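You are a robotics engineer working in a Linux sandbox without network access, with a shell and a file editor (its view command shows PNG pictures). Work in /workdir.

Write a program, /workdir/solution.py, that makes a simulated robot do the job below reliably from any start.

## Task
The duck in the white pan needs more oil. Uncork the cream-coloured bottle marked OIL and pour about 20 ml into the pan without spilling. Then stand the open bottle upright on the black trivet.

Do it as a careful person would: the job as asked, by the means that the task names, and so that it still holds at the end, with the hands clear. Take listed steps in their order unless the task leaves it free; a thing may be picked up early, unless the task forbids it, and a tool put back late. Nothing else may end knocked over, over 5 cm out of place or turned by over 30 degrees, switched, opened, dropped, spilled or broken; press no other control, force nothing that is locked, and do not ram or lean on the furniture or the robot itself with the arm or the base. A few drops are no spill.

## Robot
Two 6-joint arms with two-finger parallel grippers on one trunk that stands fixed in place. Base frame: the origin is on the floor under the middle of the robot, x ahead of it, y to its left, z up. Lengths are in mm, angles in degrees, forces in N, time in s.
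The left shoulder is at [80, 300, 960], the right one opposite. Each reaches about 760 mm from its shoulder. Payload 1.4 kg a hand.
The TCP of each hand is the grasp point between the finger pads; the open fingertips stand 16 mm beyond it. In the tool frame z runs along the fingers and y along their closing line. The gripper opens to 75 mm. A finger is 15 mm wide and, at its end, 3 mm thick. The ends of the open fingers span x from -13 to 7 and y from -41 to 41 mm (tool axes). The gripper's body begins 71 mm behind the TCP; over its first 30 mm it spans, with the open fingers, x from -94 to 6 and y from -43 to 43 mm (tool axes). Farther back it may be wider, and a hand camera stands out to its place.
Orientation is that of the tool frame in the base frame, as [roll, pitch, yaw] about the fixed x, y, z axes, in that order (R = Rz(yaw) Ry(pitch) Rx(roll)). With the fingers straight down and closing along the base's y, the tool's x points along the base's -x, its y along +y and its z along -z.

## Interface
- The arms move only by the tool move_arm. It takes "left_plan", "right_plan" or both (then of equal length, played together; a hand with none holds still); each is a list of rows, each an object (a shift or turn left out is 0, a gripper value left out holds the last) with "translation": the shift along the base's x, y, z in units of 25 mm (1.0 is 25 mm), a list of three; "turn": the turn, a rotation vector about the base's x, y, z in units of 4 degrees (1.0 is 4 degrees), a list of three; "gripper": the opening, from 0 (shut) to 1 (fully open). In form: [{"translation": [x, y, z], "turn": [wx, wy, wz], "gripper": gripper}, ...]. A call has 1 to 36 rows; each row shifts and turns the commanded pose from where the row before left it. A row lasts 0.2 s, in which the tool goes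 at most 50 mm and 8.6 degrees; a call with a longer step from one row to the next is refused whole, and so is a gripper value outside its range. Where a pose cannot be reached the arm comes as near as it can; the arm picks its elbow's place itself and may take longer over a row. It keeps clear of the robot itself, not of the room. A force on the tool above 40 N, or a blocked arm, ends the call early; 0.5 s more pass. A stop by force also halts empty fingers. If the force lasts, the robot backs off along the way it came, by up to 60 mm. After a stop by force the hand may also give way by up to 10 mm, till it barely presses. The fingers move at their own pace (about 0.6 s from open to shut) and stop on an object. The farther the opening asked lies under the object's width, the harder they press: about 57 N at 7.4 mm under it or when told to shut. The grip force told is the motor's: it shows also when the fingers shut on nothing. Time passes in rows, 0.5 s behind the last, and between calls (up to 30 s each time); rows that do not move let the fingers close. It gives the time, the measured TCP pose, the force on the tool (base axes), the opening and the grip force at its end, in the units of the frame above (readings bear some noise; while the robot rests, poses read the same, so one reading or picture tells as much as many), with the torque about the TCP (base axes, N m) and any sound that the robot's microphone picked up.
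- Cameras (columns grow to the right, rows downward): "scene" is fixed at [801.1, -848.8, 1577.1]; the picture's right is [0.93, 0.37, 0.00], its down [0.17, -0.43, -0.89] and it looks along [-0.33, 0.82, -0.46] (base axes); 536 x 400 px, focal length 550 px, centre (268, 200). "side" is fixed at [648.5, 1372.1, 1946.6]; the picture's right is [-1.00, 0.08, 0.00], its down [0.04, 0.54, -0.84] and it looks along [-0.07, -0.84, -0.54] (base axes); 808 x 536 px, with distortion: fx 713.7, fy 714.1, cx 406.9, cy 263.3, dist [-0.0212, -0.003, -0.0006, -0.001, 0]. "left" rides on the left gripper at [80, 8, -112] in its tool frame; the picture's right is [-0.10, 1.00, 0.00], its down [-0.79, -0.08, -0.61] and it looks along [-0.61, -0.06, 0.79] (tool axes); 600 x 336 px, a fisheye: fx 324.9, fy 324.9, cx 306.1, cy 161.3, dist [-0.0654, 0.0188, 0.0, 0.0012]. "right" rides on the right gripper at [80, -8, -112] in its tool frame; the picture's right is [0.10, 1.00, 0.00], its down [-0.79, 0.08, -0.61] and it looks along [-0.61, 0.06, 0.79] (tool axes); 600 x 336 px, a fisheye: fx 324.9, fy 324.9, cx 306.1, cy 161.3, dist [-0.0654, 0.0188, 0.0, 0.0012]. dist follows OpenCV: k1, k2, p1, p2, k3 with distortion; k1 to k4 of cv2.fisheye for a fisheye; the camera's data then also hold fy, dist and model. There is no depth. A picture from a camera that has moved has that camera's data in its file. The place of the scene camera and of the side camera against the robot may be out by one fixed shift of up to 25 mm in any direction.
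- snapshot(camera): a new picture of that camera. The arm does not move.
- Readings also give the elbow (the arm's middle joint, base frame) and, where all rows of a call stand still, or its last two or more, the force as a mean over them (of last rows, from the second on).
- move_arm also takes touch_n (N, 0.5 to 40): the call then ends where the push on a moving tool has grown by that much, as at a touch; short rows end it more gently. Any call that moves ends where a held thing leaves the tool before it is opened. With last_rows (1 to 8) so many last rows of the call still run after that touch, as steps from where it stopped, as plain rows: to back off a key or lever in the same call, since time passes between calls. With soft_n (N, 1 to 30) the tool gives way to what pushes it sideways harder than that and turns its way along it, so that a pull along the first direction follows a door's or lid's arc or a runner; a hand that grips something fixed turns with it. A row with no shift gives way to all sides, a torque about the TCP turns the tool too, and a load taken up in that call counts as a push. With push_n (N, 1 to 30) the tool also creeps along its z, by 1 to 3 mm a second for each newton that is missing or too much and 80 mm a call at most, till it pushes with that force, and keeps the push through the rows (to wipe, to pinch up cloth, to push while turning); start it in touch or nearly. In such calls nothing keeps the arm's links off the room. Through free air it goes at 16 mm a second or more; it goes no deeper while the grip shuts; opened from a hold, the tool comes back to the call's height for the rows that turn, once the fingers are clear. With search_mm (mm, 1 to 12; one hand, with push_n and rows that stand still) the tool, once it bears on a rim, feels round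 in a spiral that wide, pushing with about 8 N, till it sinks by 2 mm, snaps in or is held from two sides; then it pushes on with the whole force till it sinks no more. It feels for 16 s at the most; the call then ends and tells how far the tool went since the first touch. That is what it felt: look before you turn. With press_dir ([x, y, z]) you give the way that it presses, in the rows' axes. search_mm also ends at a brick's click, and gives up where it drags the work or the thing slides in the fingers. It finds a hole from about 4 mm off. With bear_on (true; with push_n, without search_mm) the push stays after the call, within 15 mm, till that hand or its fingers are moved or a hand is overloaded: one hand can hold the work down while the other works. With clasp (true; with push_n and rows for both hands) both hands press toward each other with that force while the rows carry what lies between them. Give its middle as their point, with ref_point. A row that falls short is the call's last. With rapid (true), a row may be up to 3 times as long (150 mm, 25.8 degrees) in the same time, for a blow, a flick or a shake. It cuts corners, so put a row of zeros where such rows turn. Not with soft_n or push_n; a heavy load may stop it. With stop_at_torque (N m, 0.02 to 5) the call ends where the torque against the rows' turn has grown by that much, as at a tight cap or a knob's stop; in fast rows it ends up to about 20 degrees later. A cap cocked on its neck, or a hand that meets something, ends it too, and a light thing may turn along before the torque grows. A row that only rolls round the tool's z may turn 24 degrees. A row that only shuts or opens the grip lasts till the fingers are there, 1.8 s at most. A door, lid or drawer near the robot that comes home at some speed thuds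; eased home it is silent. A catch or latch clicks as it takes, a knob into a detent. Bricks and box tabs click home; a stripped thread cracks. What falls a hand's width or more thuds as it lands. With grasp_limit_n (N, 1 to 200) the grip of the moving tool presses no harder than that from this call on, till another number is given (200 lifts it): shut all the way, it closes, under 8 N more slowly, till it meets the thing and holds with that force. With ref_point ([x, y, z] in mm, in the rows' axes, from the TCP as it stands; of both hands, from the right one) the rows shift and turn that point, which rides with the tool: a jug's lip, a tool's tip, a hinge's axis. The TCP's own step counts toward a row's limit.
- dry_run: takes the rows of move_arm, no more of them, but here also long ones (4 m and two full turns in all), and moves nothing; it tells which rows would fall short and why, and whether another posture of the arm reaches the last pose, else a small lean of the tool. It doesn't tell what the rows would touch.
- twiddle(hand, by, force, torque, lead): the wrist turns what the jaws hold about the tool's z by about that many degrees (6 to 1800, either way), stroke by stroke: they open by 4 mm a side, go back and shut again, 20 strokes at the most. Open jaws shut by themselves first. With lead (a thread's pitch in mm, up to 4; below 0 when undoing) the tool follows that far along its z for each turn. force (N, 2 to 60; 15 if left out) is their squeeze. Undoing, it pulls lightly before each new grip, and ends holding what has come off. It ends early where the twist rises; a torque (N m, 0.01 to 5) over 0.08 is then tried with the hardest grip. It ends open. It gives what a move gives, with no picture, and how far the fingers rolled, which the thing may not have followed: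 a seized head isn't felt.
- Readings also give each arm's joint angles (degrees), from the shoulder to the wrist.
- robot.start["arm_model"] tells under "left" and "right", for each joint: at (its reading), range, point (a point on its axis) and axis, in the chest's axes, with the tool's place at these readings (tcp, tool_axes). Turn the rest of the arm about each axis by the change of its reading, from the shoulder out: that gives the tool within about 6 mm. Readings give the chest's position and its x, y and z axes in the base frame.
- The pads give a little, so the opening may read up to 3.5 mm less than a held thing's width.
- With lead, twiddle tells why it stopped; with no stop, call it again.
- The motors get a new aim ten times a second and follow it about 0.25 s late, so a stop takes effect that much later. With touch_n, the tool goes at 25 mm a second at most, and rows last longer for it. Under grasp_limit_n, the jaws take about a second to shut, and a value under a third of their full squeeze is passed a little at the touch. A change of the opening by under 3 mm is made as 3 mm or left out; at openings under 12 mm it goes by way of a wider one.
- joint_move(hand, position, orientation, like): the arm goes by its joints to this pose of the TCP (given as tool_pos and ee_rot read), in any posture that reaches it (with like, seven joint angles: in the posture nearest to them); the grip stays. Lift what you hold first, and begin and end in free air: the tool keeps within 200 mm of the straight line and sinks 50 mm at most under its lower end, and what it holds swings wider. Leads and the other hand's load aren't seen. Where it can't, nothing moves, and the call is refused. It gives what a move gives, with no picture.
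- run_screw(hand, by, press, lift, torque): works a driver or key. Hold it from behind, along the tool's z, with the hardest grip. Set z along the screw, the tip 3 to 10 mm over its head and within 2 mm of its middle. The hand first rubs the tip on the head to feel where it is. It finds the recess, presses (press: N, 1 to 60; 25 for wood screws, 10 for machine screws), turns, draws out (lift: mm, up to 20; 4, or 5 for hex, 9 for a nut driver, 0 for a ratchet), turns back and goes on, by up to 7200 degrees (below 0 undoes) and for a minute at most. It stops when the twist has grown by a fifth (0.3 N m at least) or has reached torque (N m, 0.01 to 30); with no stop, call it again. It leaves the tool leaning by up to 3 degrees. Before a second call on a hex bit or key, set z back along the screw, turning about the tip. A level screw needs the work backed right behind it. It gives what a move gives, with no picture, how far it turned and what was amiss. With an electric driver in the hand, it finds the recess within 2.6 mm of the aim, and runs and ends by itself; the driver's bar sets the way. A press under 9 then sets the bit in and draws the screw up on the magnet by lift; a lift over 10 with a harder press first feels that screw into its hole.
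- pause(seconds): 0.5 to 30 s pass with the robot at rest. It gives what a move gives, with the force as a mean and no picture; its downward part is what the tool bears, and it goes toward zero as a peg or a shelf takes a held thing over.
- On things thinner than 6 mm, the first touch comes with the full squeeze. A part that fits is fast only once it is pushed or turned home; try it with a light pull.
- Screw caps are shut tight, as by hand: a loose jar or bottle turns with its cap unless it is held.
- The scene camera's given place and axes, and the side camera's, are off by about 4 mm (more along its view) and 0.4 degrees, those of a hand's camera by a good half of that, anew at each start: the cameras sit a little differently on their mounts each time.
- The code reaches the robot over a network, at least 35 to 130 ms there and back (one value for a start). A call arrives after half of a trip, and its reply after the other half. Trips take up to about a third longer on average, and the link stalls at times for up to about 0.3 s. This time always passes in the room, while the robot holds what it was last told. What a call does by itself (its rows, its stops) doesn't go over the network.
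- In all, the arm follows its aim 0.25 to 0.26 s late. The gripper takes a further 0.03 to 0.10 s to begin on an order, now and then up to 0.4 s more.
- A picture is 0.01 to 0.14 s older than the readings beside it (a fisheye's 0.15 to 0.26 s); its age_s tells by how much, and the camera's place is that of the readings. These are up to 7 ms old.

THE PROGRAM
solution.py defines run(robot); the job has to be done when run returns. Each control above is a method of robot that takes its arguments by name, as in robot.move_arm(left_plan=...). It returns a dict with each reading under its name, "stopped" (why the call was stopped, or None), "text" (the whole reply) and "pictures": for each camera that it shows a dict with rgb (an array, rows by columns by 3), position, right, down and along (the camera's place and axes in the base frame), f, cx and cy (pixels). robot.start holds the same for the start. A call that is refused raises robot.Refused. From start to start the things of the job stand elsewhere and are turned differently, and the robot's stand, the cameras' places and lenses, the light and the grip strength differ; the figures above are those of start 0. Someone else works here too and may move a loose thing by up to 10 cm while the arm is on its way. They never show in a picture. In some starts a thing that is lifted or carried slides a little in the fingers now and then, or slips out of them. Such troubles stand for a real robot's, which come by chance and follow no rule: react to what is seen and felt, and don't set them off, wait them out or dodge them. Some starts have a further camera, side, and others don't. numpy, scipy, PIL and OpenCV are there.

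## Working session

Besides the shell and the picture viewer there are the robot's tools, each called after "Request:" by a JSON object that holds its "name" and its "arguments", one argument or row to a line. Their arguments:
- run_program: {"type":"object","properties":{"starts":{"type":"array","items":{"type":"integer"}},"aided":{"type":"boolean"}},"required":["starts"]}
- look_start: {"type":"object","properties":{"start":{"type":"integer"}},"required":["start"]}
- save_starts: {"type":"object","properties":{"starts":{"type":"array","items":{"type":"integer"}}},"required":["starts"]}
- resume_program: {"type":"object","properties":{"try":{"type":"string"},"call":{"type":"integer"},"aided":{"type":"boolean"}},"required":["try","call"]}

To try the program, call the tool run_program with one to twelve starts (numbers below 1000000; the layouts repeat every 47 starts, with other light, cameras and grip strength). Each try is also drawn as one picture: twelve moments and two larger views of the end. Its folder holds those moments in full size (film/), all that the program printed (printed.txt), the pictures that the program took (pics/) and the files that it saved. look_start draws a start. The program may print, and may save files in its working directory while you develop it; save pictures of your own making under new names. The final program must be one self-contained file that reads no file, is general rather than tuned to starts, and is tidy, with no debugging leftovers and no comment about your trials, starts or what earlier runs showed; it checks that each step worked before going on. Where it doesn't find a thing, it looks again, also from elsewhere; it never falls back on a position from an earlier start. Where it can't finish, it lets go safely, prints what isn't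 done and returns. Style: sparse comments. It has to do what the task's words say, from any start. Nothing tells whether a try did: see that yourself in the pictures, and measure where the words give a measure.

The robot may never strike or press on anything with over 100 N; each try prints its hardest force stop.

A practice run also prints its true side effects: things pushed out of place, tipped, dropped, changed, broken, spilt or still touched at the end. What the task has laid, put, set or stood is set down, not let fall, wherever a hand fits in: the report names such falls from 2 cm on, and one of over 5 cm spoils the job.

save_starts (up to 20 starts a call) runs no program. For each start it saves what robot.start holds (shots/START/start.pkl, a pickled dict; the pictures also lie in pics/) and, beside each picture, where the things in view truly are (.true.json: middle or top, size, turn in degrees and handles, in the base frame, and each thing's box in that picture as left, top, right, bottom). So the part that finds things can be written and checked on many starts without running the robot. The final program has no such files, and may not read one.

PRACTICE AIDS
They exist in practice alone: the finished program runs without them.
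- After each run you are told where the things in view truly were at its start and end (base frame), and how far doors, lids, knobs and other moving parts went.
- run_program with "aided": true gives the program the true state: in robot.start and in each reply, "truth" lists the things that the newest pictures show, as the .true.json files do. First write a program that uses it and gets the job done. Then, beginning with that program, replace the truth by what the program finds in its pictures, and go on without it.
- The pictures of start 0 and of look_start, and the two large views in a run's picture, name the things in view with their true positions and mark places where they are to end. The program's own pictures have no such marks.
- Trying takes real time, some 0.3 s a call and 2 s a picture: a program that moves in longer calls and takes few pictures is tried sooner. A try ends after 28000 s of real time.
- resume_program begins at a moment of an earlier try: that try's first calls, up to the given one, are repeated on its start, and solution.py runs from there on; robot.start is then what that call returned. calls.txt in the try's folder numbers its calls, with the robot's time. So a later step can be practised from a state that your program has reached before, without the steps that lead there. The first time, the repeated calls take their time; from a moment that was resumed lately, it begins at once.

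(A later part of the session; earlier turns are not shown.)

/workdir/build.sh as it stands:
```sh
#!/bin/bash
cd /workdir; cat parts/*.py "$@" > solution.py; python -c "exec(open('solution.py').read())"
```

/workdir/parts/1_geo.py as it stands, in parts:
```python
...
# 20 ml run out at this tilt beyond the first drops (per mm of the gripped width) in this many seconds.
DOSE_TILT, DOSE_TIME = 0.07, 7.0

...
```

```bash
cd /workdir; cat parts/2_vision.py
```

```text
# ---------------------------------------------------------------- pictures

def ramp(x, low, high):
    return np.clip((x - low) / (high - low), 0, 1)


def sample(image, pixels):
    flat = pixels.reshape(-1, pixels.shape[-2], 2).astype(np.float32)
    values = cv2.remap(image, flat, None, cv2.INTER_LINEAR, borderMode=cv2.BORDER_REPLICATE)
    return values.reshape(pixels.shape[:-1] + image.shape[2:])


class View:
    """A picture with its camera; for a hand's camera also the hand's pose and opening."""

    def __init__(self, picture, hand=None, gap=None):
        self.rgb = np.asarray(picture["rgb"], np.float32)[..., :3]
        self.eye = np.array(picture["position"], float)
        self.axes = Rotation.from_matrix([picture[key] for key in ("right", "down", "along")]).as_matrix()
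        self.focal = np.array([picture["f"], picture.get("fy", picture["f"])])
        self.middle = np.array([picture["cx"], picture["cy"]])
        self.dist = picture.get("dist", [0.0] * 5)
        self.fisheye = picture.get("model") == "fisheye"
        self.hand, self.gap = hand, gap

    def project(self, points):
        x, y, z = np.moveaxis((points - self.eye) @ self.axes.T, -1, 0)
        k = self.dist
        if self.fisheye:
            r = np.hypot(x, y) + 1e-9
            angle = np.arctan2(r, z)
            gain = angle * np.polyval([k[3], k[2], k[1], k[0], 1], angle ** 2) / r
        else:
            z = np.maximum(z, 1e-3)
            r2 = np.minimum((x * x + y * y) / z ** 2, 1.5)
            gain = np.polyval([k[4], k[1], k[0], 1], r2) / z
        return np.stack([x * gain, y * gain], -1) * self.focal + self.middle

    def sees(self, points):
        """Which points lie in the picture and not behind the camera's own gripper."""
        u, v = np.moveaxis(self.project(points), -1, 0)
        seen = (u > 2) & (v > 2) & (u < self.rgb.shape[1] - 3) & (v < self.rgb.shape[0] - 3)
        if self.hand is not None:
            eye, ray = (self.eye - self.hand[0]) @ self.hand[1], (points - self.eye) @ self.hand[1]
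            length = np.linalg.norm(ray, axis=-1)
            for reach in range(78, 190, 6):
                x, y, z = np.moveaxis(eye + ray * (reach / length)[..., None], -1, 0)
                out = np.abs(y) - self.gap / 2
                finger = (z < 18) & (x > 0.93 * z - 30) & (out > 0) & (out < 9 - 0.25 * z)
                body = (z < -66) & (np.abs(y) < 55)
                seen &= ~((finger | body) & (x < 10) & (reach < length))
        return seen

    @cached_property
    def colour(self):
        """Log brightness, red-green and yellow-blue, scaled so that faint changes of hue count."""
        r, g, b = np.moveaxis(np.log(self.rgb + 30), -1, 0)
        return np.dstack([gaussian_filter((r + g + b) / 3, 0.7),
                          gaussian_filter(2.5 * (r - g), 1.0), gaussian_filter(2.0 * ((r + g) / 2 - b), 1.0)])

    @cached_property
    def tensor(self):
        dv, du = np.gradient(self.colour, axis=(0, 1))
        return np.dstack([(du * du).sum(-1), (dv * dv).sum(-1), (du * dv).sum(-1)])

    def edge(self, pixels, normals):
        """The strength of edges across the normals, less that of edges along them."""
        uu, vv, uv = np.moveaxis(sample(self.tensor, pixels), -1, 0)
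        nu, nv = np.moveaxis(normals, -1, 0)
        return np.sqrt(np.maximum((uu - vv) * (nu * nu - nv * nv) + 4 * uv * nu * nv - 0.4 * (uu + vv), 0))

    @cached_property
    def woodiness(self):
        r, g, b = np.moveaxis(gaussian_filter(self.rgb, (0.6, 0.6, 0)), -1, 0)
        hue = (g - b) / np.maximum(r - b, 1)
        return ramp((r - b) / (r + 10), 0.15, 0.45) * ramp(hue, 0.18, 0.33) * ramp(hue, 0.8, 0.65)


# The inner and the outer edge of a finger as its camera sees them (tool axes, y from the pad).
FINGER = {-1: [(-4.4, 0, 14), (-12.6, 0, 6), (-25.8, 0, -13), (-38.3, 0, -33)],
          1: [(6, 3.6, 10), (6, 7.9, -13), (6, 14.4, -28), (6, 21.8, -46), (6, 25, -55)]}


def mount_error(view):
    """How far a hand's camera sits from its given place (tool axes), judged by the outline of the dark fingers."""
    edges = np.vstack([np.linspace((*a, outward), (*b, outward), 8)
                       for outward, line in FINGER.items() for a, b in zip(line, line[1:])]) + [0, view.gap / 2, 0, 0]
    edges = np.vstack([edges, edges * [1, -1, 1, -1]])
    best = np.zeros(3)
    for step, count in ((1.6, 8), (0.4, 5)):
        shifts = best + step * np.array(list(product(range(-count, count + 1), repeat=3)))
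        points = edges[:, :3] - shifts[:, None]
        outside, inside = (sample(view.colour[..., 0], view.project(view.hand[0] + (points + side * edges[:, 3:] * [0, 1, 0]) @ view.hand[1].T))
                           for side in (step, -step))
        score = np.tanh(2 * (outside - inside)).mean(-1)
        best = shifts[score.argmax()]
    return best if score.max() > 0.3 else np.zeros(3)


# ---------------------------------------------------------------- the bottle and its cork

def surface(profile, aspect=1.0, power=2.0):
    """Points and normals of a body whose superelliptic section follows a (radius, height) profile."""
    profile = np.array(profile, float)
    rings = np.vstack([np.linspace(a, b, int(np.linalg.norm(b - a) / 3) + 1, endpoint=False)
                       for a, b in zip(profile, profile[1:])] + [profile[-1]])
    angles = np.linspace(0, 2 * np.pi, 48, endpoint=False)
    section = np.column_stack([np.cos(angles), np.sin(angles), 0 * angles])
    section = section / (np.abs(section) ** power).sum(1, keepdims=True) ** (1 / power) * [1, aspect, 0]
    points = rings[:, :1, None] * section + rings[:, 1:, None] * UP
    return points, unit(np.cross(np.roll(points, -1, 1) - np.roll(points, 1, 1), np.gradient(points, axis=0)))


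PROFILE = [(20, 0), (22.5, 0.3), (24, 1.5), (24.5, 4), (24.5, 106), (23.7, 112), (20.8, 118), (11.3, 131),
           (11.2, 146), (12.5, 148), (12.5, 151), (12, 151.8), (10.5, 152)]
BOTTLE = [surface(PROFILE, 43 / 49, 5.4)]
SHOULDER = [surface([(24.5, 95)] + PROFILE[4:], 43 / 49, 5.4)]
CORKED = [surface(PROFILE[:-2], 43 / 49, 5.4),
          surface([(11, 153.9), (12.2, 154), (12.7, 155), (13.5, 166), (12.9, 168), (11.5, 169), (9, 169.2)])]


def outline(shapes, pose, view):
    """The visible points of the shapes' silhouette, their pixels and the normals in the picture."""
    eye, found = (view.eye - pose[0]) @ pose[1], []
    for points, normals in shapes:
        both = np.concatenate([points, normals], -1)
        facing = ((points - eye) * normals).sum(-1)
        for a, b, fa, fb in ((both, np.roll(both, 1, 1), facing, np.roll(facing, 1, 1)),
                             (both[1:], both[:-1], facing[1:], facing[:-1])):
            cut = fa * fb < 0
            found.append(a[cut] + (b[cut] - a[cut]) * (fa[cut] / (fa[cut] - fb[cut]))[:, None])
    found = np.vstack(found)
    points, normals = pose[0] + found[:, :3] @ pose[1].T, found[:, 3:] @ pose[1].T
    seen = view.sees(points)
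    points, normals = points[seen], normals[seen]
    pixels = view.project(points)
    cell = 1.5 * view.focal[0] / np.linalg.norm(pose[0] + 100 * pose[1][:, 2] - view.eye)
    _, kept = np.unique((pixels // cell) @ [1, 4096], return_index=True)
    return points[kept], pixels[kept], unit(view.project(points[kept] + normals[kept]) - pixels[kept])


def support(shapes, pose, view):
    """How well the picture's edges bear out the silhouette, from 0 to 1."""
    _, pixels, normals = outline(shapes, pose, view)
    if len(pixels) < 20:
        return 0.0
    before, on, beyond = view.edge(pixels + np.array([-1.5, 0, 1.5])[:, None, None] * normals, normals)
    return float(np.mean(on / (0.015 + np.maximum(on, np.maximum(before, beyond))) * ramp(on / (1e-6 + np.maximum(before, beyond)), 0.6, 1.3)))


def fit(shapes, pose, view, spread, widths=(4, 3, 2, 1.5, 1, 1), prior=None):
    """Draw the silhouette onto the edges. spread: how far shift (mm) and turn (degrees) may be off the prior."""
    prior = prior or pose
    stiffness = 4 / np.square(spread)
    for width in widths:
        points, pixels, normals = outline(shapes, pose, view)
        if len(pixels) < 20:
            break
        offsets = np.linspace(-2.5, 2.5, 21) * max(width, 1.2)
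        strength = view.edge(pixels[:, None] + offsets[:, None] * normals[:, None], normals[:, None])
        near = np.exp(-0.5 * (offsets / (1.5 * width)) ** 2)
        likely = strength ** 2 * (strength / (0.01 + maximum_filter(strength, (1, 7)))) ** 2 / (strength + 0.03) ** 1.5 * near
        total = likely.sum(1) + 1e-9
        wanted = likely @ offsets / total
        weight = total / (total + 0.1) / (1 + (wanted / width) ** 2)
        pivot = pose[0] + 100 * pose[1][:, 2]
        motions = [axis + 0 * points for axis in pose[1].T] + [np.radians(np.cross(axis, points - pivot)) for axis in pose[1].T]
        jacobian = ((view.project(points + np.array(motions)) - pixels) * normals).sum(-1)
        off = np.r_[(prior[0] + 100 * prior[1][:, 2] - pivot) @ pose[1], rotvec(pose[1].T @ prior[1])]
        step = np.linalg.solve((jacobian * weight) @ jacobian.T + np.diag(stiffness),
                               jacobian @ (weight * wanted) + stiffness * off)
        axes = pose[1] @ rotation(step[3:])
        pose = pivot + pose[1] @ step[:3] - 100 * axes[:, 2], axes
    return pose


def cork_candidates(view, places, count):
    """The places of a grid at which the picture shows a cork-sized spot of wood."""
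    pixels = view.project(places)
    scale = view.focal[0] / np.linalg.norm(places - view.eye, axis=-1)[..., None]
    sums = cv2.integral(view.woodiness, sdepth=cv2.CV_32F)

    def total(half):
        return sum(du * dv * sample(sums, pixels + 0.5 + half * scale * [du, dv]) for du in (-1, 1) for dv in (-1, 1))

    score = (total(8) / 256 - (total(26) - total(17)) / 1548) / scale[..., 0] ** 2 * view.sees(places)
    peaks = (score == maximum_filter(score, 9)) & (score > max(0.15, 0.5 * score.max()))
    return places[peaks][np.argsort(-score[peaks])[:count]]


def grid(origin, first, second):
    return origin + first[:, None] + second[None]


def plane(xs, ys, z):
    return grid(z * UP, np.outer(xs, [1, 0, 0]), np.outer(ys, [0, 1, 0]))


def cork_of(pose):
    return pose[0] + CORK_HEIGHT * pose[1][:, 2]


def best_fit(shapes, starts, view, spread):
    """The support and the pose of the best fit from any of the starting poses."""
    def ranked(pairs, widths):
        poses = [(fit(shapes, pose, view, spread, widths, start), start) for pose, start in pairs]
        return sorted(((support(shapes, pose, view), pose, start) for pose, start in poses), key=lambda r: -r[0])

    rough = ranked([(start, start) for start in starts], (3, 2, 1.5))
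    fine = ranked([(pose, start) for _, pose, start in rough[:6]], (2, 1.5, 1, 1, 1))
    return fine[0][:2] if fine else (0.0, None)


def bottle_starts(view, corks, axes, yaws=(0,), ranges=(1,), leans=(0,)):
    for cork, yaw, scale, tip in product(corks, yaws, ranges, leans):
        turned = rotation(tip * view.axes[2]) @ axes @ rotation(yaw * UP)
        yield view.eye + scale * (cork - view.eye) - CORK_HEIGHT * turned[:, 2], turned


def search_bottle(view):
    """Look for the corked bottle all over the front of the counter."""
    corks = cork_candidates(view, plane(np.arange(300, 720, 4), np.arange(-480, 400, 4), COUNTER_Z + CORK_HEIGHT), 4)
    if view.hand is None:
        return best_fit(CORKED, bottle_starts(view, corks, np.eye(3), range(0, 180, 30)), view, [10, 10, 4, 1, 1, 20])
    starts = bottle_starts(view, corks[:2], np.eye(3), range(0, 180, 30), (0.8, 0.9, 1, 1.1, 1.22))
    return best_fit(CORKED, starts, view, [25, 25, 25, 4, 4, 20])


def across(view, reach, step):
    steps = np.arange(-reach, reach + step / 2, step)
    return grid(0, np.outer(steps, view.axes[0]), np.outer(steps, view.axes[1]))


def snapped(view, shapes, starts, reach, count):
    """The starting poses, shifted across the view to where their silhouettes meet most edges."""
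    for place, axes in starts:
        shifts = across(view, reach, 2 * np.linalg.norm(place + 100 * axes[:, 2] - view.eye) / view.focal[0])
        points, _, normals = outline(shapes, (place, axes), view)
        if len(points) > 20:
            strength = view.edge(view.project(points[::3] + shifts[..., None, :]), normals[::3])
            score = (strength / (strength + 0.03)).mean(-1)
            peaks = score == maximum_filter(score, 5)
            yield from ((place + shift, axes) for shift in shifts[peaks][np.argsort(-score[peaks])[:count]])


def measure_corked(view, guess, reach, yaws=(0,), twist=1):
    """Fit the corked bottle within reach of where it is expected; it may lean otherwise than expected."""
    corks = cork_candidates(view, cork_of(guess) + across(view, reach, 2), 2)
    starts = bottle_starts(view, corks, guess[1], yaws, (0.8, 0.87, 0.94, 1, 1.07, 1.15), (-8, -4, 0, 4, 8))
    return best_fit(CORKED, snapped(view, CORKED, starts, 6, 1), view, [25, 25, 25, 3, 3, twist])


def measure_close(view, shapes, guess):
    """Fit shapes that are nearly where they are expected."""
    starts = bottle_starts(view, [cork_of(guess)], guess[1], (0,), (0.9, 0.95, 1, 1.05, 1.1), (-2, 0, 2))
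    return best_fit(shapes, snapped(view, shapes, starts, 14, 2), view, [10, 10, 10, 0.5, 0.5, 0.5])


def measure_open(view, guess):
    starts = bottle_starts(view, [cork_of(guess)], guess[1], (0,), (0.9, 1, 1.1), (-6, 0, 6))
    return best_fit(BOTTLE, snapped(view, BOTTLE, starts, 55, 2), view, [25, 25, 25, 4, 4, 6])


def measure_held(view, guess):
    """The bottle in the hand whose camera took the picture; it may have slid down or swivelled between the pads."""
    fits = []
    for slide, swivel in product(range(0, 29, 7), (0, -6, 6)):
        prior = compose(guess, (-slide * UP, np.eye(3)))
        start = compose((np.zeros(3), rotation([0, swivel, 0])), prior)
        pose = fit(BOTTLE, compose(view.hand, start), view, [4, 4, 6, 3, 3, 2], (3, 2, 1.5, 1.5, 1, 1), compose(view.hand, prior))
        fits.append(((support(BOTTLE, pose, view) + support(SHOULDER, pose, view)) / 2 - 0.002 * slide, pose))
    score, pose = max(fits, key=lambda found: found[0])
    return score, compose(inverse(view.hand), pose)


# ---------------------------------------------------------------- the trivet and the pan

def find_disc(view, feature, radius, skirt, places):
    """The score (0 to 1) and the middle of the level disc that the feature fills best, among the places."""
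    spokes = np.array([level(angle) for angle in range(0, 360, 10)])
    scores = []
    for chunk in np.array_split(places, len(places) // 2000 + 1):
        middle = chunk[:, None]
        hem = np.clip(2 * (unit((view.eye - middle) * [1, 1, 0]) * spokes).sum(-1, keepdims=True), 0, 1) * skirt * UP
        contrast = sum(np.clip(sample(feature, view.project(middle + (1 - band) * radius * spokes))
                               - sample(feature, view.project(middle + (1 + band) * radius * spokes - hem)), -0.5, 1)
                       for band in (0.05, 0.14)) / 2
        seen = view.sees(middle + radius * spokes)
        scores.append((contrast * seen).sum(1) / np.maximum(seen.sum(1), 0.6 * len(spokes)))
    scores = np.concatenate(scores)
    weights = np.maximum(scores - scores.max() + 0.03, 0) * (np.linalg.norm(places - places[scores.argmax()], axis=1) < 40)
    return scores.max(), weights @ places / weights.sum()


def find_round(view, feature, radius, skirt, region):
    """A hand's camera is placed less surely, so there the distance is judged by the size."""
    places = region.reshape(-1, 3)
    scales = [1] if view.hand is None else [0.8, 0.9, 1, 1.12, 1.25]
    score, middle = find_disc(view, feature, radius, skirt, np.vstack([view.eye + s * (places - view.eye) for s in scales]))
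    steps = np.arange(-15, 16, 3.0)
    places = (middle + plane(steps, steps, 0)).reshape(-1, 3)
    scales = [1] if view.hand is None else np.linspace(0.9, 1.1, 11)
    return find_disc(view, feature, radius, skirt, np.vstack([view.eye + s * (places - view.eye) for s in scales]))


def find_trivet(view):
    darkness = -gaussian_filter(view.colour[..., 0], 0.7) / 0.8
    return find_round(view, darkness, TRIVET_RADIUS, 14, plane(np.arange(330, 660, 10), np.arange(-400, 500, 10), TRIVET_Z))


def find_pan(view):
    r, g, b = np.moveaxis(gaussian_filter(view.rgb, (1, 1, 0)), -1, 0)
    creaminess = (np.minimum(r, g) - b) / (np.maximum(r, g) + 60) / 0.1
    return find_round(view, creaminess, PAN_RADIUS, 0, plane(np.arange(600, 1000, 12), np.arange(-450, 300, 12), PAN_RIM_Z))


def measure_rim(view, guess):
    """The middle of the pan's rim from close by, where its dark edge meets the white outside."""
    spokes = np.array([level(angle) for angle in range(0, 360, 3)])
    spokes = spokes[spokes @ unit(view.eye - guess) > 0.3]
    for step, count, width in ((5, 11, 1.5), (2, 10, 0.6)):
        places = guess + step * np.array(list(product(range(-count, count + 1), repeat=3)))
        points = places[:, None] + (PAN_RADIUS + 1.5) * spokes
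        edge, wall = (sample(view.colour[..., 0], view.project(points + out * (spokes - UP))) for out in (-width, width))
        seen = view.sees(points)
        score = (np.tanh(wall - edge) * seen).sum(-1) / np.maximum(seen.sum(-1), 20)
        weights = np.maximum(score - 0.95 * score.max(), 1e-9)
        guess = weights @ places / weights.sum()
    return score.max(), guess


def clutter(view, spot):
    """How much edge the counter shows round a spot."""
    steps = np.arange(-50, 51, 2.0)
    points = (spot + plane(steps, steps, 0)).reshape(-1, 3)
    points = points[view.sees(points)]
    if len(points) < 0.4 * len(steps) ** 2:
        return np.inf
    return np.sqrt(np.percentile(sample(view.tensor, view.project(points))[:, :2].sum(-1), 99))


# ---------------------------------------------------------------- the oil

def change(first, second):
    """How much each pixel's yellowness differs between two pictures, exposure and shake aside."""
    dark, bright = sorted((first, second), key=np.mean)
    levels = [np.percentile(rgb[::2, ::2], np.linspace(0, 100, 41), axis=(0, 1)) for rgb in (dark, bright)]
    dark = np.dstack([np.interp(dark[..., c], levels[0][:, c], levels[1][:, c]) for c in range(3)])
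    a, b = (gaussian_filter(rgb @ [0.25, 0.25, -1], (0.8, 1.6)) for rgb in (dark, bright))
    differs, slope = np.abs(a - b), np.hypot(*np.gradient((a + b) / 2))
    steep = slope > np.percentile(slope, 97)
    shake = np.percentile(differs[steep] / slope[steep], 75)
    return differs - 2 * shake * maximum_filter(slope, 3)


def flicker(views, bottle):
    """How much stirs under the tipped bottle's neck from each picture, taken at rest, to the next."""
    corners = np.array([bottle[0] + height * bottle[1][:, 2] - drop * UP
                        for height, drop in ((122, 5), (160, 5), (164, 45), (122, 45))])
    pixels = np.round(views[0].project(corners)).astype(np.int32)
    region = cv2.fillPoly(np.zeros(views[0].rgb.shape[:2], np.uint8), [pixels], 1) > 0
    return [change(a.rgb, b.rgb)[region].max() for a, b in zip(views, views[1:])]
```

```bash
cd /workdir; cat parts/3_motion.py
```

```text
# ---------------------------------------------------------------- motion

def steps_of(path, marks):
    poses = [path(mark) for mark in marks]
    return list(map(difference, poses, poses[1:]))


class Arms:
    """Moves by the measured pose, so that sag and friction are made up for."""

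    def __init__(self, robot):
        self.robot, self.reading = robot, robot.start
        self.chain = {hand: Chain(robot.start, hand) for hand in ("left", "right")}
        self.mount = {hand: mount_error(View(robot.start["pictures"][hand], self.pose(hand), self.gap(hand)))
                      for hand in self.chain}

    def pose(self, hand):
        return (np.array(self.reading[hand + "_tool_pos"]),
                Rotation.from_euler("xyz", self.reading[hand + "_ee_rot"], degrees=True).as_matrix())

    def joints(self, hand):
        return np.array(self.reading[hand + "_joint angles"])[Chain.JOINTS]

    def gap(self, hand):
        return self.reading[hand + "_finger_gap"]

    def look(self, camera):
        picture = self.robot.snapshot(camera=camera)["pictures"][camera]
        if camera not in self.chain:
            return View(picture)
        picture["position"] = picture["position"] + self.pose(camera)[1] @ self.mount[camera]
        return View(picture, self.pose(camera), self.gap(camera))

    def wait(self, seconds):
        self.reading = self.robot.pause(seconds=seconds)

    def play(self, paths, marks, **options):
        """Step the command along paths (hand: function from a mark to a pose), a row from mark to mark."""
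        plans = {hand + "_plan": [{"translation": (shift / 25).tolist(), "turn": (turn / 4).tolist()}
                                  for shift, turn in steps_of(path, marks)] for hand, path in paths.items()}
        for first in range(0, len(marks) - 1, 36):
            self.reading = self.robot.move_arm(**{key: rows[first:first + 36] for key, rows in plans.items()}, **options)
            if self.reading["stopped"]:
                raise Stopped("a move was %s" % self.reading["stopped"])

    def follow(self, paths, pace, rest):
        """Play paths from 0 to 1 with a soft start and end."""
        size = 8 / pace * max(max(np.linalg.norm(shift) / 40, np.linalg.norm(turn) / 7)
                              for path in paths.values() for shift, turn in steps_of(path, np.linspace(0, 1, 9)))
        count = 1 if size < 0.35 else int(np.ceil(size + 1.5))
        shares = np.minimum(np.minimum(np.arange(1, count + 1), np.arange(count, 0, -1)), 2.5)
        self.play(paths, np.r_[0, np.cumsum(shares) / shares.sum(), np.ones(rest)])

    def shift(self, pace=1.0, rest=0, **moves):
        """Shift and turn the commanded poses, hand=(shift, turn)."""
        self.follow({hand: lambda s, move=move: (s * move[0], rotation(s * move[1]))
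                     for hand, move in moves.items()}, pace, rest)

    def go(self, pace=1.0, exact=False, **targets):
        """Move straight to the poses, hand=pose; with exact, correct what is left and come to rest."""
        for attempt in range(4 if exact else 1):
            errors = {hand: difference(self.pose(hand), target) for hand, target in targets.items()}
            if attempt and all(np.linalg.norm(shift) < 3 and np.linalg.norm(turn) < 1 for shift, turn in errors.values()):
                break
            self.shift(pace, rest=int(exact), **errors)
        if exact and any(np.linalg.norm(self.pose(hand)[0] - target[0]) > 15 for hand, target in targets.items()):
            raise Trouble("a hand did not get where it should")

    def swing(self, **targets):
        """Move to the poses by turning the joints evenly, which keeps them off their limits."""
        paths = {}
        for hand, target in targets.items():
            chain, start, end = self.chain[hand], self.joints(hand), self.chain[hand].solve(target)
            if end is None:
                raise Trouble("a pose is out of reach")
            paths[hand] = lambda s, chain=chain, start=start, end=end: chain.forward(start + s * (end - start))[0]
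        self.follow(paths, 1.0, 1)

    def strain(self, hand, force):
        return self.chain[hand].strain(self.joints(hand), force)

    def grip(self, hand, opening):
        self.reading = self.robot.move_arm(**{hand + "_plan": [{"gripper": opening / 75}, {"translation": [0, 0, 0]}]})
        return self.gap(hand)

    def lower(self, hand, depth):
        """Go down in small steps till the hand no longer follows."""
        start, axes = self.pose(hand)
        heights = [start[2]]
        while start[2] - heights[-1] < depth:
            shift, turn = difference(self.pose(hand), (start, axes))
            self.shift(**{hand: (np.r_[0.7 * shift[:2], -6], 0.7 * turn)})
            heights.append(self.pose(hand)[0][2])
            if len(heights) > 4 and heights[-4] - heights[-1] < 6:
                return
        raise Trouble("nothing was met on the way down")
```

```bash
cd /workdir; cat parts/4_job.py
```

```text
# ---------------------------------------------------------------- the job

class Job:
    """The right hand holds the bottle; the left draws the cork and lends its camera."""

    def __init__(self, robot):
        self.arms = Arms(robot)
        self.cameras = [name for name in robot.start["pictures"] if name not in self.arms.chain]
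        self.trivet = self.pan = None
        self.rim = None  # the middle of the pan's rim in the right arm's readings
        self.held = None  # the bottle's pose in the right hand
        self.cork = None  # the corked bottle's pose in the left hand
        self.stance = None  # the bottle's pose as the right arm read it while it stood on the counter
        self.skew = 0.0  # how much farther the right hand is rolled than it reads
        self.open = self.poured = False

    def vantage(self, hand, place, back, height=1110):
        """A pose from which the hand's camera looks down on a place."""
        chain = self.arms.chain[hand]
        outward = 1 if hand == "right" else -1
        headings = bearing(place - chain.shoulder) + outward * np.array([0, 15, 30, 45])
        poses = [(place * [1, 1, 0] - back * level(heading) + height * UP, hand_axes(heading, pitch))
                 for pitch in (58, 54, 50, 44) for heading in headings]
        return next((pose for pose in poses if chain.margin(pose) > 9), poses[-4])

    def survey(self):
        """Note where the fixed cameras see the trivet and the pan; gives the places where they see the bottle."""
        views = [self.arms.look(name) for name in self.cameras]
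        trivets = [place for score, place in map(find_trivet, views) if score > 0.6]
        pans = [place for score, place in map(find_pan, views) if score > 0.7]
        self.trivet = np.mean(trivets, 0) if trivets else self.trivet
        self.pan = np.mean(pans, 0) if pans else self.pan
        return [pose[0] for score, pose in sorted(map(search_bottle, views), key=lambda found: -found[0]) if score > 0.3]

    def home_in(self, hand, bottle, aim, measure, tolerance):
        """Move to aim(bottle) and look, till the hand is where it should be; gives the bottle as last seen."""
        for attempt in range(4):
            self.arms.go(0.6, True, **{hand: aim(bottle)})
            score, bottle = measure(self.arms.look(hand), bottle)
            if score < 0.4:
                break
            if np.linalg.norm(aim(bottle)[0] - self.arms.pose(hand)[0]) < tolerance + 1.5 * attempt:
                return bottle
        return None

    # ------------------------------------------------------------ taking and setting down the bottle

    def find_bottle(self):
        arms = self.arms
        elsewhere = [(np.array([470, y, 0]), 1160) for y in (-150, 50, -350)]
        for place, height in [(place, 1110) for place in self.survey()] + elsewhere:
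            for _ in range(3):
                arms.swing(right=self.vantage("right", place, 150, height))
                score, bottle = search_bottle(arms.look("right"))
                if score < 0.4:
                    break
                if apart(bottle[0], place) < 50 and height == 1110:
                    return bottle
                place, height = bottle[0], 1110
        raise Trouble("the bottle was not found")

    def take_bottle(self):
        for _ in range(5):
            place, axes = self.find_bottle()
            yaw = bearing(axes[:, 0])
            bottle = place, rotation(yaw * UP)
            if self.grasp(bottle, max(yaw + np.arange(0, 360, 90), key=lambda heading: self.ease(bottle, heading))):
                return
        raise Trouble("the bottle could not be taken")

    def ease(self, bottle, heading):
        chain = self.arms.chain["right"]
        if level(heading) @ unit(bottle[0] - chain.shoulder) < 0.3:
            return -100
        over_trivet = self.trivet is not None and apart(bottle[0] - 130 * level(heading), self.trivet) < TRIVET_RADIUS + 35
        return chain.margin(*(approach(bottle, heading, stage) for stage in (OVER, BEFORE, NEAR, GRIP))) - 20 * over_trivet

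    def sight(self, view, guess):
        return measure_open(view, guess) if self.open else measure_corked(view, guess, 50, (0, 90), 4)

    def grasp(self, bottle, heading):
        arms = self.arms
        arms.go(right=approach(bottle, heading, OVER))
        if self.sight(arms.look("right"), bottle)[0] < 0.4:
            return False
        seen = self.home_in("right", bottle, lambda seen: approach(seen, heading, BEFORE), self.sight, 15)
        if seen is None:
            arms.go(0.6, right=approach(bottle, heading, OVER))
            return False
        arms.go(0.6, True, right=approach(seen, heading, NEAR))
        return self.pick_up(seen, heading)

    def pick_up(self, bottle, heading):
        """With the open hand at the standing bottle: grip and lift it, or else withdraw."""
        arms = self.arms
        seen = self.home_in("right", bottle, lambda seen: approach(seen, heading, GRIP),
                            lambda view, guess: measure_close(view, BOTTLE, guess), 4)
        if seen and 39 < arms.grip("right", 0) < 52:
            self.held = inverse(hold(*GRIP, 90 * (arms.gap("right") > 45.7)))
            self.check_hold()
            self.stance = self.bottle()
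            self.skew = np.degrees((UP - self.stance[1][:, 2]) @ arms.pose("right")[1][:, 1])
            with suppress(Stopped):
                arms.play({"right": arms.strain("right", UP)}, [0, BOTTLE_WEIGHT])
                arms.shift(0.5, right=(90 * UP, np.zeros(3)))
                if self.holding():
                    return True
            self.lower_bottle()
            self.held = None
        arms.grip("right", 75)
        self.withdraw(seen or bottle, heading)
        return False

    def withdraw(self, bottle, heading):
        for stage in (NEAR, BEFORE, OVER):
            place, axes = approach(bottle, heading, stage)
            self.arms.go(0.6, right=(np.r_[place[:2], max(place[2], self.arms.pose("right")[0][2])], axes))

    def holding(self, width=37):
        """Whether the right hand has the bottle by its body, or by any part over the given width."""
        return self.held is not None and self.arms.gap("right") > width

    def check_hold(self):
        """See how the bottle sits in the hand."""
        if not self.holding(15):
            raise Trouble("the bottle has slipped out of the hand")
        if not self.holding():
            self.held = compose(self.held, ((inverse(self.held)[0][2] - NECK_HEIGHT) * UP, np.eye(3)))
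        score, held = measure_held(self.arms.look("right"), self.held)
        if score > 0.35:
            self.held = held

    def held_well(self, slide):
        """Whether it has slid no more than this, and the oil will miss the lower finger and be seen."""
        self.check_hold()
        x, _, z = self.held[0] + LIP_HEIGHT * self.held[1][:, 2]
        return inverse(self.held)[0][2] < GRIP[1] + slide and 0.93 * z - x > 40 and 80 - x < 1.55 * (z + 112)

    def secure(self, slide=11):
        """Take the bottle, or grip it anew if it sits badly."""
        if not self.holding(15):
            self.arms.grip("right", 75)
            self.take_bottle()
        elif not self.held_well(slide):
            bottle, heading = self.stand_on_counter()
            if not self.pick_up(bottle, heading):
                self.take_again(bottle, heading)

    def take_again(self, bottle, heading):
        if not any(self.grasp(bottle, heading) for _ in range(4)):
            raise Trouble("the bottle could not be gripped anew")

    def bottle(self):
        return compose(self.arms.pose("right"), self.held)

    def over(self, foot, height):
        """The hand's pose with the bottle truly upright, this high over a place."""
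        turn = bearing(foot - self.arms.chain["right"].shoulder) - bearing(self.stance[1] @ self.held[1][2])
        sag = self.stance[0][2] - COUNTER_Z
        return compose((foot + (sag + height) * UP, rotation(turn * UP) @ self.stance[1]), inverse(self.held))

    def lower_bottle(self):
        if self.holding(15):
            with suppress(Stopped):
                self.arms.lower("right", 130)

    def release_bottle(self):
        """Let go of the bottle that stands; gives its pose and the hand's heading."""
        arms = self.arms
        arms.play({"right": arms.strain("right", -UP)}, [0, 0.4 * BOTTLE_WEIGHT])
        bottle, self.held = self.bottle(), None
        arms.grip("right", 75)
        return bottle, bearing(arms.pose("right")[1][:, 2])

    def stand_on_counter(self):
        foot = np.r_[self.stance[0][:2], COUNTER_Z]
        if self.trivet is not None:
            foot[1] = min(foot[1], self.trivet[1] - 2 * TRIVET_RADIUS)
        self.arms.go(0.8, right=self.over(foot, 110))
        with suppress(Stopped):
            self.arms.go(0.6, True, right=self.over(foot, 25))
        self.lower_bottle()
        return self.release_bottle()

    # ------------------------------------------------------------ the cork

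    def uncork(self):
        arms = self.arms
        low = {hand: arms.pose(hand) for hand in arms.chain if arms.pose(hand)[0][2] < 1000}
        if low:
            arms.go(**{hand: (place * [1, 1, 0] + 1030 * UP, axes) for hand, (place, axes) in low.items()})
        station = np.array([400.0, -90, 1178]), rotation(29 * level(235))  # where both arms pull with little friction
        for deeper in (0, 2, 4, 2, 7, 4):
            self.secure()
            with suppress(Stopped):
                arms.go(1, True, right=compose(station, hold(GRIP[0], GRIP[1] - CORK_HEIGHT, GRIP[2], 94)))
            if not self.holding():
                continue
            self.open = self.pinch(deeper) and self.pull()
            if self.open:
                return self.put_cork_down()
            self.release_cork()
        raise Trouble("the cork could not be drawn")

    def pinch(self, deeper):
        """Take hold of the cork, with the left hand squarely opposite the right."""
        arms, bottle = self.arms, self.bottle()
        opposite = bearing(self.held[1][2]) + 180

        def aim(back):
            return lambda bottle: compose(bottle, hold(PINCH[0] - deeper + back, PINCH[1] + back / 8 - deeper / 2, PINCH[2], opposite))

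        arms.swing(left=aim(150)(bottle))
        bottle = self.home_in("left", bottle, aim(80), lambda view, guess: measure_corked(view, guess, 60), 12)
        bottle = bottle and self.home_in("left", bottle, aim(25), lambda view, guess: measure_close(view, CORKED, guess), 5)
        if not bottle:
            return False
        arms.go(0.5, True, left=aim(0)(bottle))
        self.cork = compose(inverse(arms.pose("left")), bottle)
        return 20 < arms.grip("left", 0) < 30

    def pull(self):
        """Tug the hands apart, harder each time, in such a way that the soft wrists stay as they are."""
        arms, slack, taut = self.arms, 4, False
        axis = compose(arms.pose("left"), self.cork)[1][:, 2]
        start = {hand: arms.pose(hand)[0] for hand in arms.chain}
        strains = {"left": arms.strain("left", axis), "right": arms.strain("right", -self.bottle()[1][:, 2])}
        # Both hands also rise with the pull, so that the bottle's recoil stays clear of the counter.
        paths = {hand: lambda n, strain=strain: (strain(n)[0] + n * UP, strain(n)[1]) for hand, strain in strains.items()}
        for force in range(10, 47, 2):
            rise = np.linspace(slack, force, np.clip(force // 4, 5, 7))
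            try:
                if not taut:
                    arms.play(paths, [0, slack / 2, slack])
                arms.play(paths, np.r_[rise, force, rise[::-1]], rapid=force > 34)
                taut = True
            except Stopped:
                taut = False
            left, right = (arms.pose(hand)[0] - start[hand] for hand in ("left", "right"))
            gripping = arms.gap("left") > 18 and self.holding()
            if "pop" in arms.reading["text"] or gripping and (left - right) @ axis > 30:
                return True
            if not gripping:
                break
            if not taut:
                arms.shift(0.5, **dict.fromkeys(start, (-(left + right) / 2, np.zeros(3))))
        if taut:
            arms.play(paths, [slack, slack / 2, 0])
        return False

    def release_cork(self):
        self.cork = None
        self.arms.grip("left", 75)
        self.arms.shift(0.6, left=(40 * UP - 80 * self.arms.pose("left")[1][:, 2], np.zeros(3)))

    def put_cork_down(self):
        """Stand the cork on a bare spot of the counter, left of the trivet."""
        arms = self.arms
        if self.holding():
            arms.go(0.7, right=(np.array([430.0, -190, 1085]), hand_axes(40, GRIP[2])))
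        with suppress(Stopped):
            anchor = self.stance[0] * [1, 1, 0] + [0, 200, TRIVET_Z] if self.trivet is None else self.trivet
            arms.swing(left=self.vantage("left", anchor + [20, 170, 0], 180))
            view = arms.look("left")
            score, seen = find_trivet(view)
            if score > 0.6:
                anchor = self.trivet = seen
            spots = [anchor + [x, y, COUNTER_Z - TRIVET_Z] for y in (200, 240, 280) for x in (10, 40, 70)]
            spot = min(spots, key=lambda spot: max(clutter(view, spot), 0.03))
            spot[2] = max(COUNTER_Z, spot[2])
            axes = hand_axes(bearing(spot - arms.chain["left"].shoulder), PINCH[2] + 2)
            arms.go(left=(spot + 120 * UP, axes))
            arms.go(0.5, True, left=(spot + 68 * UP, axes))
            if arms.gap("left") > 18:
                arms.lower("left", 110)
        if arms.gap("left") < 18:
            print("The cork has slipped out of the hand.")
        self.cork = None
        arms.grip("left", 60)
        arms.shift(0.5, left=(80 * UP - 30 * arms.pose("left")[1][:, 2], np.zeros(3)))
        arms.grip("left", 75)

    # ------------------------------------------------------------ pouring

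    def find_pan(self):
        pans = [place for score, place in (find_pan(self.arms.look(name)) for name in self.cameras) if score > 0.45]
        if pans and (self.pan is None or min(apart(place, self.pan) for place in pans) > 30):
            self.pan = np.mean(pans, 0)
        if self.pan is None:
            raise Trouble("the pan was not found")
        self.rim = self.pan + (self.stance[0][2] - COUNTER_Z) * UP

    def over_pan(self, tilt, spot):
        """The hand's pose with the tilted bottle at a spot's height over the rim and its lip, once level, over that spot."""
        spot, tipped = self.rim + spot, np.radians(min(tilt, FIRST_TILT))
        z = spot[2] + 25 * np.sin(tipped) + self.held[0][0] * np.cos(tipped)
        shoulder = self.arms.chain["right"].shoulder * [1, 1, 0]
        heading, pitch = bearing(spot - shoulder), GRIP[2] - 4
        reach = min(apart(spot, shoulder), 728 - max(z - 1050, 0))  # a stretched arm is unsteady
        lip = hand_axes(heading - 8, pitch, -90) @ (self.held[0] + LIP_HEIGHT * self.held[1][:, 2])
        return shoulder + reach * level(heading) - lip * [1, 1, 0] + z * UP, hand_axes(heading - 8, pitch, self.skew - tilt)

    def tilt(self):
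        return lean(self.bottle()[1][:, 2]) + self.skew

    def roll(self, angle):
        arms = self.arms
        place, axes = arms.pose("right")
        try:
            arms.play({"right": lambda s: (np.zeros(3), rotation(-s * axes[:, 2]))}, [0, angle, angle])
        except Stopped:  # the hand sags after a stop
            arms.go(0.5, right=(place, axes @ rotation(-angle * UP)))
            arms.wait(1)

    def watch(self):
        views = []
        for _ in range(5):
            views.append(self.arms.look("right"))
            time.sleep(0.05)
        return flicker(views, self.bottle())

    def pour(self):
        self.find_trivet()
        for slide in (11, 11, 15, 19, 19, 19):
            with suppress(Stopped):
                self.secure(slide)
                self.tip_over_pan(slide)
            if self.poured:
                return
        raise Trouble("the bottle could not be held steady over the pan")

    def tip_over_pan(self, slide):
        arms = self.arms
        self.find_pan()
        arms.go(0.8, right=self.over_pan(0, NEAR_SIDE + 10 * UP))
        if not self.held_well(slide):
            return
        self.find_pan()
        arms.go(0.6, right=self.over_pan(0, NEAR_SIDE))
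        spot = NEAR_SIDE
        try:
            arms.follow({"right": lambda s: self.over_pan(FIRST_TILT * s, NEAR_SIDE)}, 0.6, 2)
            if not self.held_well(slide):
                return
            score, rim = measure_rim(arms.look("right"), self.rim)
            self.rim, spot = rim if score > 0.35 else self.rim, BARE_SPOT
            for above in (15, 6, 0):  # coming from above, the joints' friction helps to carry the arm
                place, axes = self.over_pan(FIRST_TILT, spot + above * UP)
                shift, turn = difference(arms.pose("right"), (place, axes))
                arms.shift(0.4, 1, right=(shift - np.clip(shift[2], 0, 8) * UP, turn))
            if self.held_well(slide):
                self.dose()
        finally:
            top = self.tilt()
            arms.follow({"right": lambda s: self.over_pan(top * (1 - s), spot + s * s * (NEAR_SIDE - spot))}, 1, 0)

    def dose(self):
        """Tip the bottle little by little till oil shows, then to the angle beyond the first drops that lets out the dose."""
        arms, tilts, watches = self.arms, [self.tilt()], [self.watch()]
        while self.tilt() < 105:
            self.roll(0.5)
            stir, quiet = self.watch(), np.clip(np.median(np.concatenate(watches)), 1.4, 4.5)
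            again = self.watch() if 1.7 < np.median(stir) / quiet < 5 else stir  # faint drops go on, a tremor does not
            tilts.append(self.tilt())
            if np.median(again) > 1.7 * quiet:
                dripping = np.cumprod([ramp(np.mean(earlier) / quiet, 1.4, 2.2) for earlier in watches[:-4:-1]])
                full = tilts[-1] - dripping @ np.diff(tilts)[:-4:-1] + DOSE_TILT * arms.gap("right")
                self.roll(full - self.tilt())
                begun = arms.reading["t"]
                if full - self.tilt() > 0.2:
                    self.roll(full - self.tilt())
                if np.percentile(self.watch() + self.watch(), 75) > 2.5 * quiet:
                    self.poured = True
                    arms.wait(0.5)
                    arms.wait(max(0.5, begun + DOSE_TIME - arms.reading["t"]))
                    return
            watches.append(stir)
        raise Trouble("no oil came")

    # ------------------------------------------------------------ the trivet

    def find_trivet(self):
        """Look at the trivet with the left hand's camera, going elsewhere if it is not in view."""
        arms = self.arms
        known = [] if self.trivet is None else [self.trivet]
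        for place in known + [np.array([450, y, 0]) for y in (150, 0, 300)]:
            for _ in range(2):
                pose = self.vantage("left", place + [0, 50, 0], 180)
                if np.linalg.norm(arms.pose("left")[0] - pose[0]) > 40:
                    arms.swing(left=pose)
                score, seen = find_trivet(arms.look("left"))
                if score < 0.6:
                    break
                if apart(seen, place) < 60:
                    self.trivet = seen
                    return
                place = seen
        raise Trouble("the trivet was not found")

    def miss(self, bottle, camera="left"):
        """The level way from the bottle's foot to the trivet's middle, and the bottle, each if the camera sees it."""
        view = self.arms.look(camera)
        found, trivet = find_trivet(view)
        score, seen = measure_open(view, bottle)
        seen = seen if score > 0.3 else None
        return (trivet - (seen or bottle)[0]) * [1, 1, 0] if found > 0.5 else None, seen

    def land(self):
        """Bring the bottle down on the trivet; gives whether it may be let go."""
        arms = self.arms
        foot = np.r_[self.trivet[:2], TRIVET_Z]
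        arms.go(right=self.over(foot, 100))
        self.check_hold()
        for _ in range(3):
            with suppress(Stopped):
                arms.go(0.6, True, right=self.over(foot, 25))
            if not self.holding():
                self.lower_bottle()
                return True
            miss, _ = self.miss(self.bottle())
            if miss is None or np.linalg.norm(miss) > 80:
                break
            if np.linalg.norm(miss) < 30:
                self.lower_bottle()
                miss, _ = self.miss(self.bottle())
                if miss is None or np.linalg.norm(miss) < 50 or not self.holding():
                    return True
                break
            foot = foot + miss
        arms.go(0.6, right=self.over(foot, 100))
        arms.go(right=self.over(foot - [0, 220, 0], 100))
        return False

    def stand_on_trivet(self):
        for _ in range(4):
            self.check_hold()
            self.find_trivet()
            try:
                if not self.land():
                    continue
            except Stopped:
                continue
            bottle, heading = self.release_bottle()
            self.withdraw(bottle, heading)
            sights = [self.miss(bottle, camera) for camera in self.arms.chain]
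            misses = [np.linalg.norm(miss) for miss, seen in sights if miss is not None and seen]
            if not misses:
                raise Trouble("the bottle is not seen standing on the trivet")
            if min(misses) < TRIVET_RADIUS - 30:
                return
            self.take_again(bottle, heading)
        raise Trouble("the bottle could not be brought onto the trivet")

    def let_go(self):
        """Set down whatever the hands still hold."""
        if self.cork is not None:
            (self.put_cork_down if self.open else self.release_cork)()
        if self.holding(15):
            self.check_hold()
            self.withdraw(*self.stand_on_counter())


def run(robot):
    job = Job(robot)
    steps = [("uncork the bottle", job.uncork), ("pour the oil", job.pour),
             ("stand the bottle on the trivet", job.stand_on_trivet)]
    try:
        while steps:
            steps[0][1]()
            steps.pop(0)
    except (Trouble, robot.Refused) as trouble:
        print("Not done: %s (%s)." % (", ".join(name for name, _ in steps), trouble))
        try:
            job.let_go()
        except (Trouble, robot.Refused) as trouble:
            print("The hands could not be emptied (%s)." % trouble)
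```

```bash
cd /workdir; sed -i 's/DOSE_TILT, DOSE_TIME = 0.07, 7.0/DOSE_TILT, DOSE_TIME = 0.064, 7.0/' parts/1_geo.py; cat dev/trace.py; cat dev/counter.py; cat dev/sum.sh dev/pour.sh; cat dev/t30.py; ls runs | tail -20
```

```text
# ---- development only
import pickle, functools
np.set_printoptions(precision=1,suppress=True,linewidth=220)
CMD={}; DATA={}; STATE={'t':0,'truth':[]}
def LOG(*a):
    with open('log.txt','a') as f: print('%6.1f'%STATE['t'],*a,file=f)
def thing(T,name):
    L=[t for t in T or [] if t['name']==name and 'centre' in t]
    return L[0] if L else None
def brief(x):
    if isinstance(x,View): return 'view%d'%x.n
    if isinstance(x,tuple) and len(x)==2 and getattr(x[1],'shape',0)==(3,3): return '<%s z%s h%.0f>'%(x[0],(x[1][:,2]*57.3)[:2],bearing(x[1][:,0]))
    if isinstance(x,(tuple,list)): return '('+' '.join(brief(y) for y in x[:4])+')'
    if isinstance(x,(float,np.floating)): return '%.3f'%x
    if callable(x): return ''
    return str(x) if np.size(x)<7 else '..'
class Spy:
    def __init__(s,r): s.r=r; s.start=r.start; s.Refused=r.Refused; CMD.update({h:np.array(r.start[h+'_tool_pos']) for h in ('left','right')})
    def __getattr__(s,k):
        def f(**kw):
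            x=getattr(s.r,k)(**kw); STATE['t']=x.get('t',STATE['t']); STATE['last']=x
            if x.get('truth'): STATE['truth']=x['truth']
            if k=='move_arm':
                for h in ('left','right'):
                    if x['stopped']: CMD[h]=None
                    if CMD.get(h) is not None: CMD[h]=CMD[h]+25*np.sum([r.get('translation',[0,0,0]) for r in kw.get(h+'_plan',[{}])],0)
            if k!='snapshot':
                extra=[l for l in x['text'].split('\n') if l and not l.startswith(('t:','left_','right_','chest','left joints','right joints','stops so far'))]
                if extra or x['stopped']: LOG('   !',x['stopped'],extra)
            return x
        return f
_look=Arms.look
def look(self,camera):
    v=_look(self,camera); v.n=len(DATA); x=STATE['last']
    DATA[v.n]=dict(pic=x['pictures'][camera],hand=v.hand,gap=v.gap,truth=x.get('truth'),camera=camera,t=STATE['t'],calls=[])
    return v
Arms.look=look
def wrap_vision(name):
    f=globals()[name]
    def g(view,*a,**k):
        r=f(view,*a,**k); DATA[view.n]['calls'].append((name,[x for x in a if not isinstance(x,list) or len(x)>2],r))
        tr=thing(DATA[view.n]['truth'],{'find_trivet':'trivet','find_pan':'shallow casserole pan'}.get(name,'oil bottle'))
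        LOG('  see',name,view.n,DATA[view.n]['camera'],brief(r),'' if not tr or name=='clutter' else 'true %s %s %s'%(tr['centre'],tr['yaw'],tr['tilt']))
        return r
    globals()[name]=g
for n in ('search_bottle','measure_corked','measure_close','measure_open','measure_held','find_trivet','find_pan','clutter','measure_rim'): wrap_vision(n)
_play=Arms.play
def play(self,paths,marks,**k):
    try: _play(self,paths,marks,**k)
    finally:
        for h in paths:
            p,R=self.pose(h); LOG('    ',h,'%d/%.0f'%(len(marks)-1,max(marks)),p,'head %.0f pitch %.1f'%(bearing(R[:,2]),-np.degrees(np.arcsin(R[2,2]))),'gap',self.gap(h),'F',self.reading[h+'_contact_force'],'q',self.joints(h).round(),'' if CMD.get(h) is None else (CMD[h]-p).round())
Arms.play=play
def wrap_job(cls,name):
    f=getattr(cls,name)
    def g(self,*a,**k):
        LOG('>',name,*map(brief,a)); r=f(self,*a,**k); LOG('<',name,brief(r)); return r
    setattr(cls,name,g)
for n,f in list(vars(Job).items()):
    if callable(f) and not isinstance(f,staticmethod) and n not in ('__init__','vantage','ease','bottle','tilt','over','holding','over_pan','watch','roll'): wrap_job(Job,n)
for n in ('grip','lower'): wrap_job(Arms,n)
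_flicker=flicker
def flicker(views,bottle):
    r=_flicker(views,bottle); tr=thing(DATA[views[-1].n]['truth'],'oil bottle')
    LOG('  flicker',views[0].n,'t','','tilt %.1f'%lean(bottle[1][:,2]),[int(round(x)) for x in r],'' if not tr else 'true %s %s read %s'%(tr['centre'],tr['tilt'],bottle[0]+76*bottle[1][:,2]))
    for v in views: DATA[v.n]['pic']=dict(DATA[v.n]['pic'],rgb=cv2.imencode('.png',np.asarray(DATA[v.n]['pic']['rgb'])[:,:,2::-1])[1]); DATA[v.n]['bottle']=bottle; DATA[v.n]['first']=views[0].n
    return r
_run=run
def run(robot):
    try: _run(Spy(robot))
    finally: pickle.dump(DATA,open('data.pkl','wb'))

def _find_pan(self): self.pan=np.array([580.0,-150,963]); self.rim=self.pan+(self.stance[0][2]-COUNTER_Z)*UP
Job.find_pan=_find_pan
measure_rim=lambda view,guess:(0,guess)
Job.stand_on_trivet=lambda self: self.arms.wait(0.5)
FIRST_TILT=80.0
#!/bin/bash
for d in /workdir/runs/$1; do
python - $d <<'PY'
import sys,re,os
L=open(sys.argv[1]+'/log.txt').read().split('\n')
out=[]
pull=[re.search(r'left \d+/(\d+)',l).group(1) for l in L if re.search(r'left 1\d/[1-9]\d',l)]
held=[re.search(r'\((\S+) <\[(.*?)\] z\[(.*?)\]',l).groups() for l in L if 'see measure_held' in l]
low=[ '%s:%s'%(m.group(1),m.group(2)) for l in L for m in [re.search(r'see (measure_\w+) \d+ \w+ \((0\.[0-4]\d)',l)] if m]
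print(os.path.basename(sys.argv[1]),'grasps',sum('> grasp' in l for l in L),'pinches',sum('> pinch' in l for l in L),'pull',pull[-1:] ,'held',[' '.join('%.0f'%float(x) for x in h[1].split()) for h in held],'low',low)
for l in L:
    if '!' in l and l.count('heard: pop')==0: print('     ',l[:220])
PY
done
#!/bin/bash
for d in /workdir/runs/$1; do echo $(basename $d) gap $(grep "right .* gap" $d/log.txt | grep -v "gap 7" | tail -1 | sed 's/.*gap \([0-9.]*\).*/\1/') n $(grep -c flicker $d/log.txt) $(grep flicker $d/log.txt | tail -${2:-5} | sed 's/^ *\([0-9.]*\) .*flicker \([0-9]*\).* tilt \([0-9.]*\) \(\[[0-9, ]*\]\)\( true \[.*\] \([0-9]*\) read\)\?.*/\2@\3\4\6/' | tr -d ' '); done
from lib import *
import re
ims=[]
for d in sorted(glob.glob('/workdir/runs/0[34]*')):
    if not os.path.exists(d+'/log.txt'): continue
    L=open(d+'/log.txt').read()
    if 'flicker' not in L or '_find_pan' in open(d+'/solution.py').read(): continue
    fl=[l for l in L.split('\n') if 'flicker' in l]
    m=re.search(r'true \[(.*?)\] (\S+)',fl[-1])
    pan=re.findall(r'see find_pan.*true \[(.*?)\]',L)
    th=[float(l[:6]) for l in L.split('\n') if 'thud' in l]
    D=pickle.load(open(d+'/data.pkl','rb'))
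    b=[v['bottle'] for v in D.values() if 'bottle' in v][-1]
    lip=None
    if m and pan:
        c=np.array(eval(m.group(1))); p=np.array(eval(pan[0])); lip=c+76*b[1][:,2]-p*[1,1,0]
    print(os.path.basename(d),'lip rel',lip,'pour end',fl[-1][:6],'thuds',th,'end',L.strip().split('\n')[-1][:6])
    f=sorted(glob.glob(d+'/film/*.png'))[-1]; im=cv2.imread(f)
    cv2.putText(im,os.path.basename(d),(330,20),0,0.6,(0,255,0),2)
    ims.append(im[:260,280:560])
mont(ims,5,w=380)
042_start19
042_start20
042_start22
043_start20
044_start20
045_start20
046_start10
046_start20
046_start25
046_start31
046_start4
046_start8
047_start23
047_start24
047_start26
047_start27
047_start28
047_start29
047_start30
047_start32
```

```bash
cd /workdir; ./build.sh dev/trace.py; grep -n DOSE_TILT solution.py; df -h /workdir | tail -1
```

```text
29:DOSE_TILT, DOSE_TIME = 0.064, 7.0
983:                full = tilts[-1] - dripping @ np.diff(tilts)[:-4:-1] + DOSE_TILT * arms.gap("right")
/dev/vda        252G   11G   71G  13% /
```

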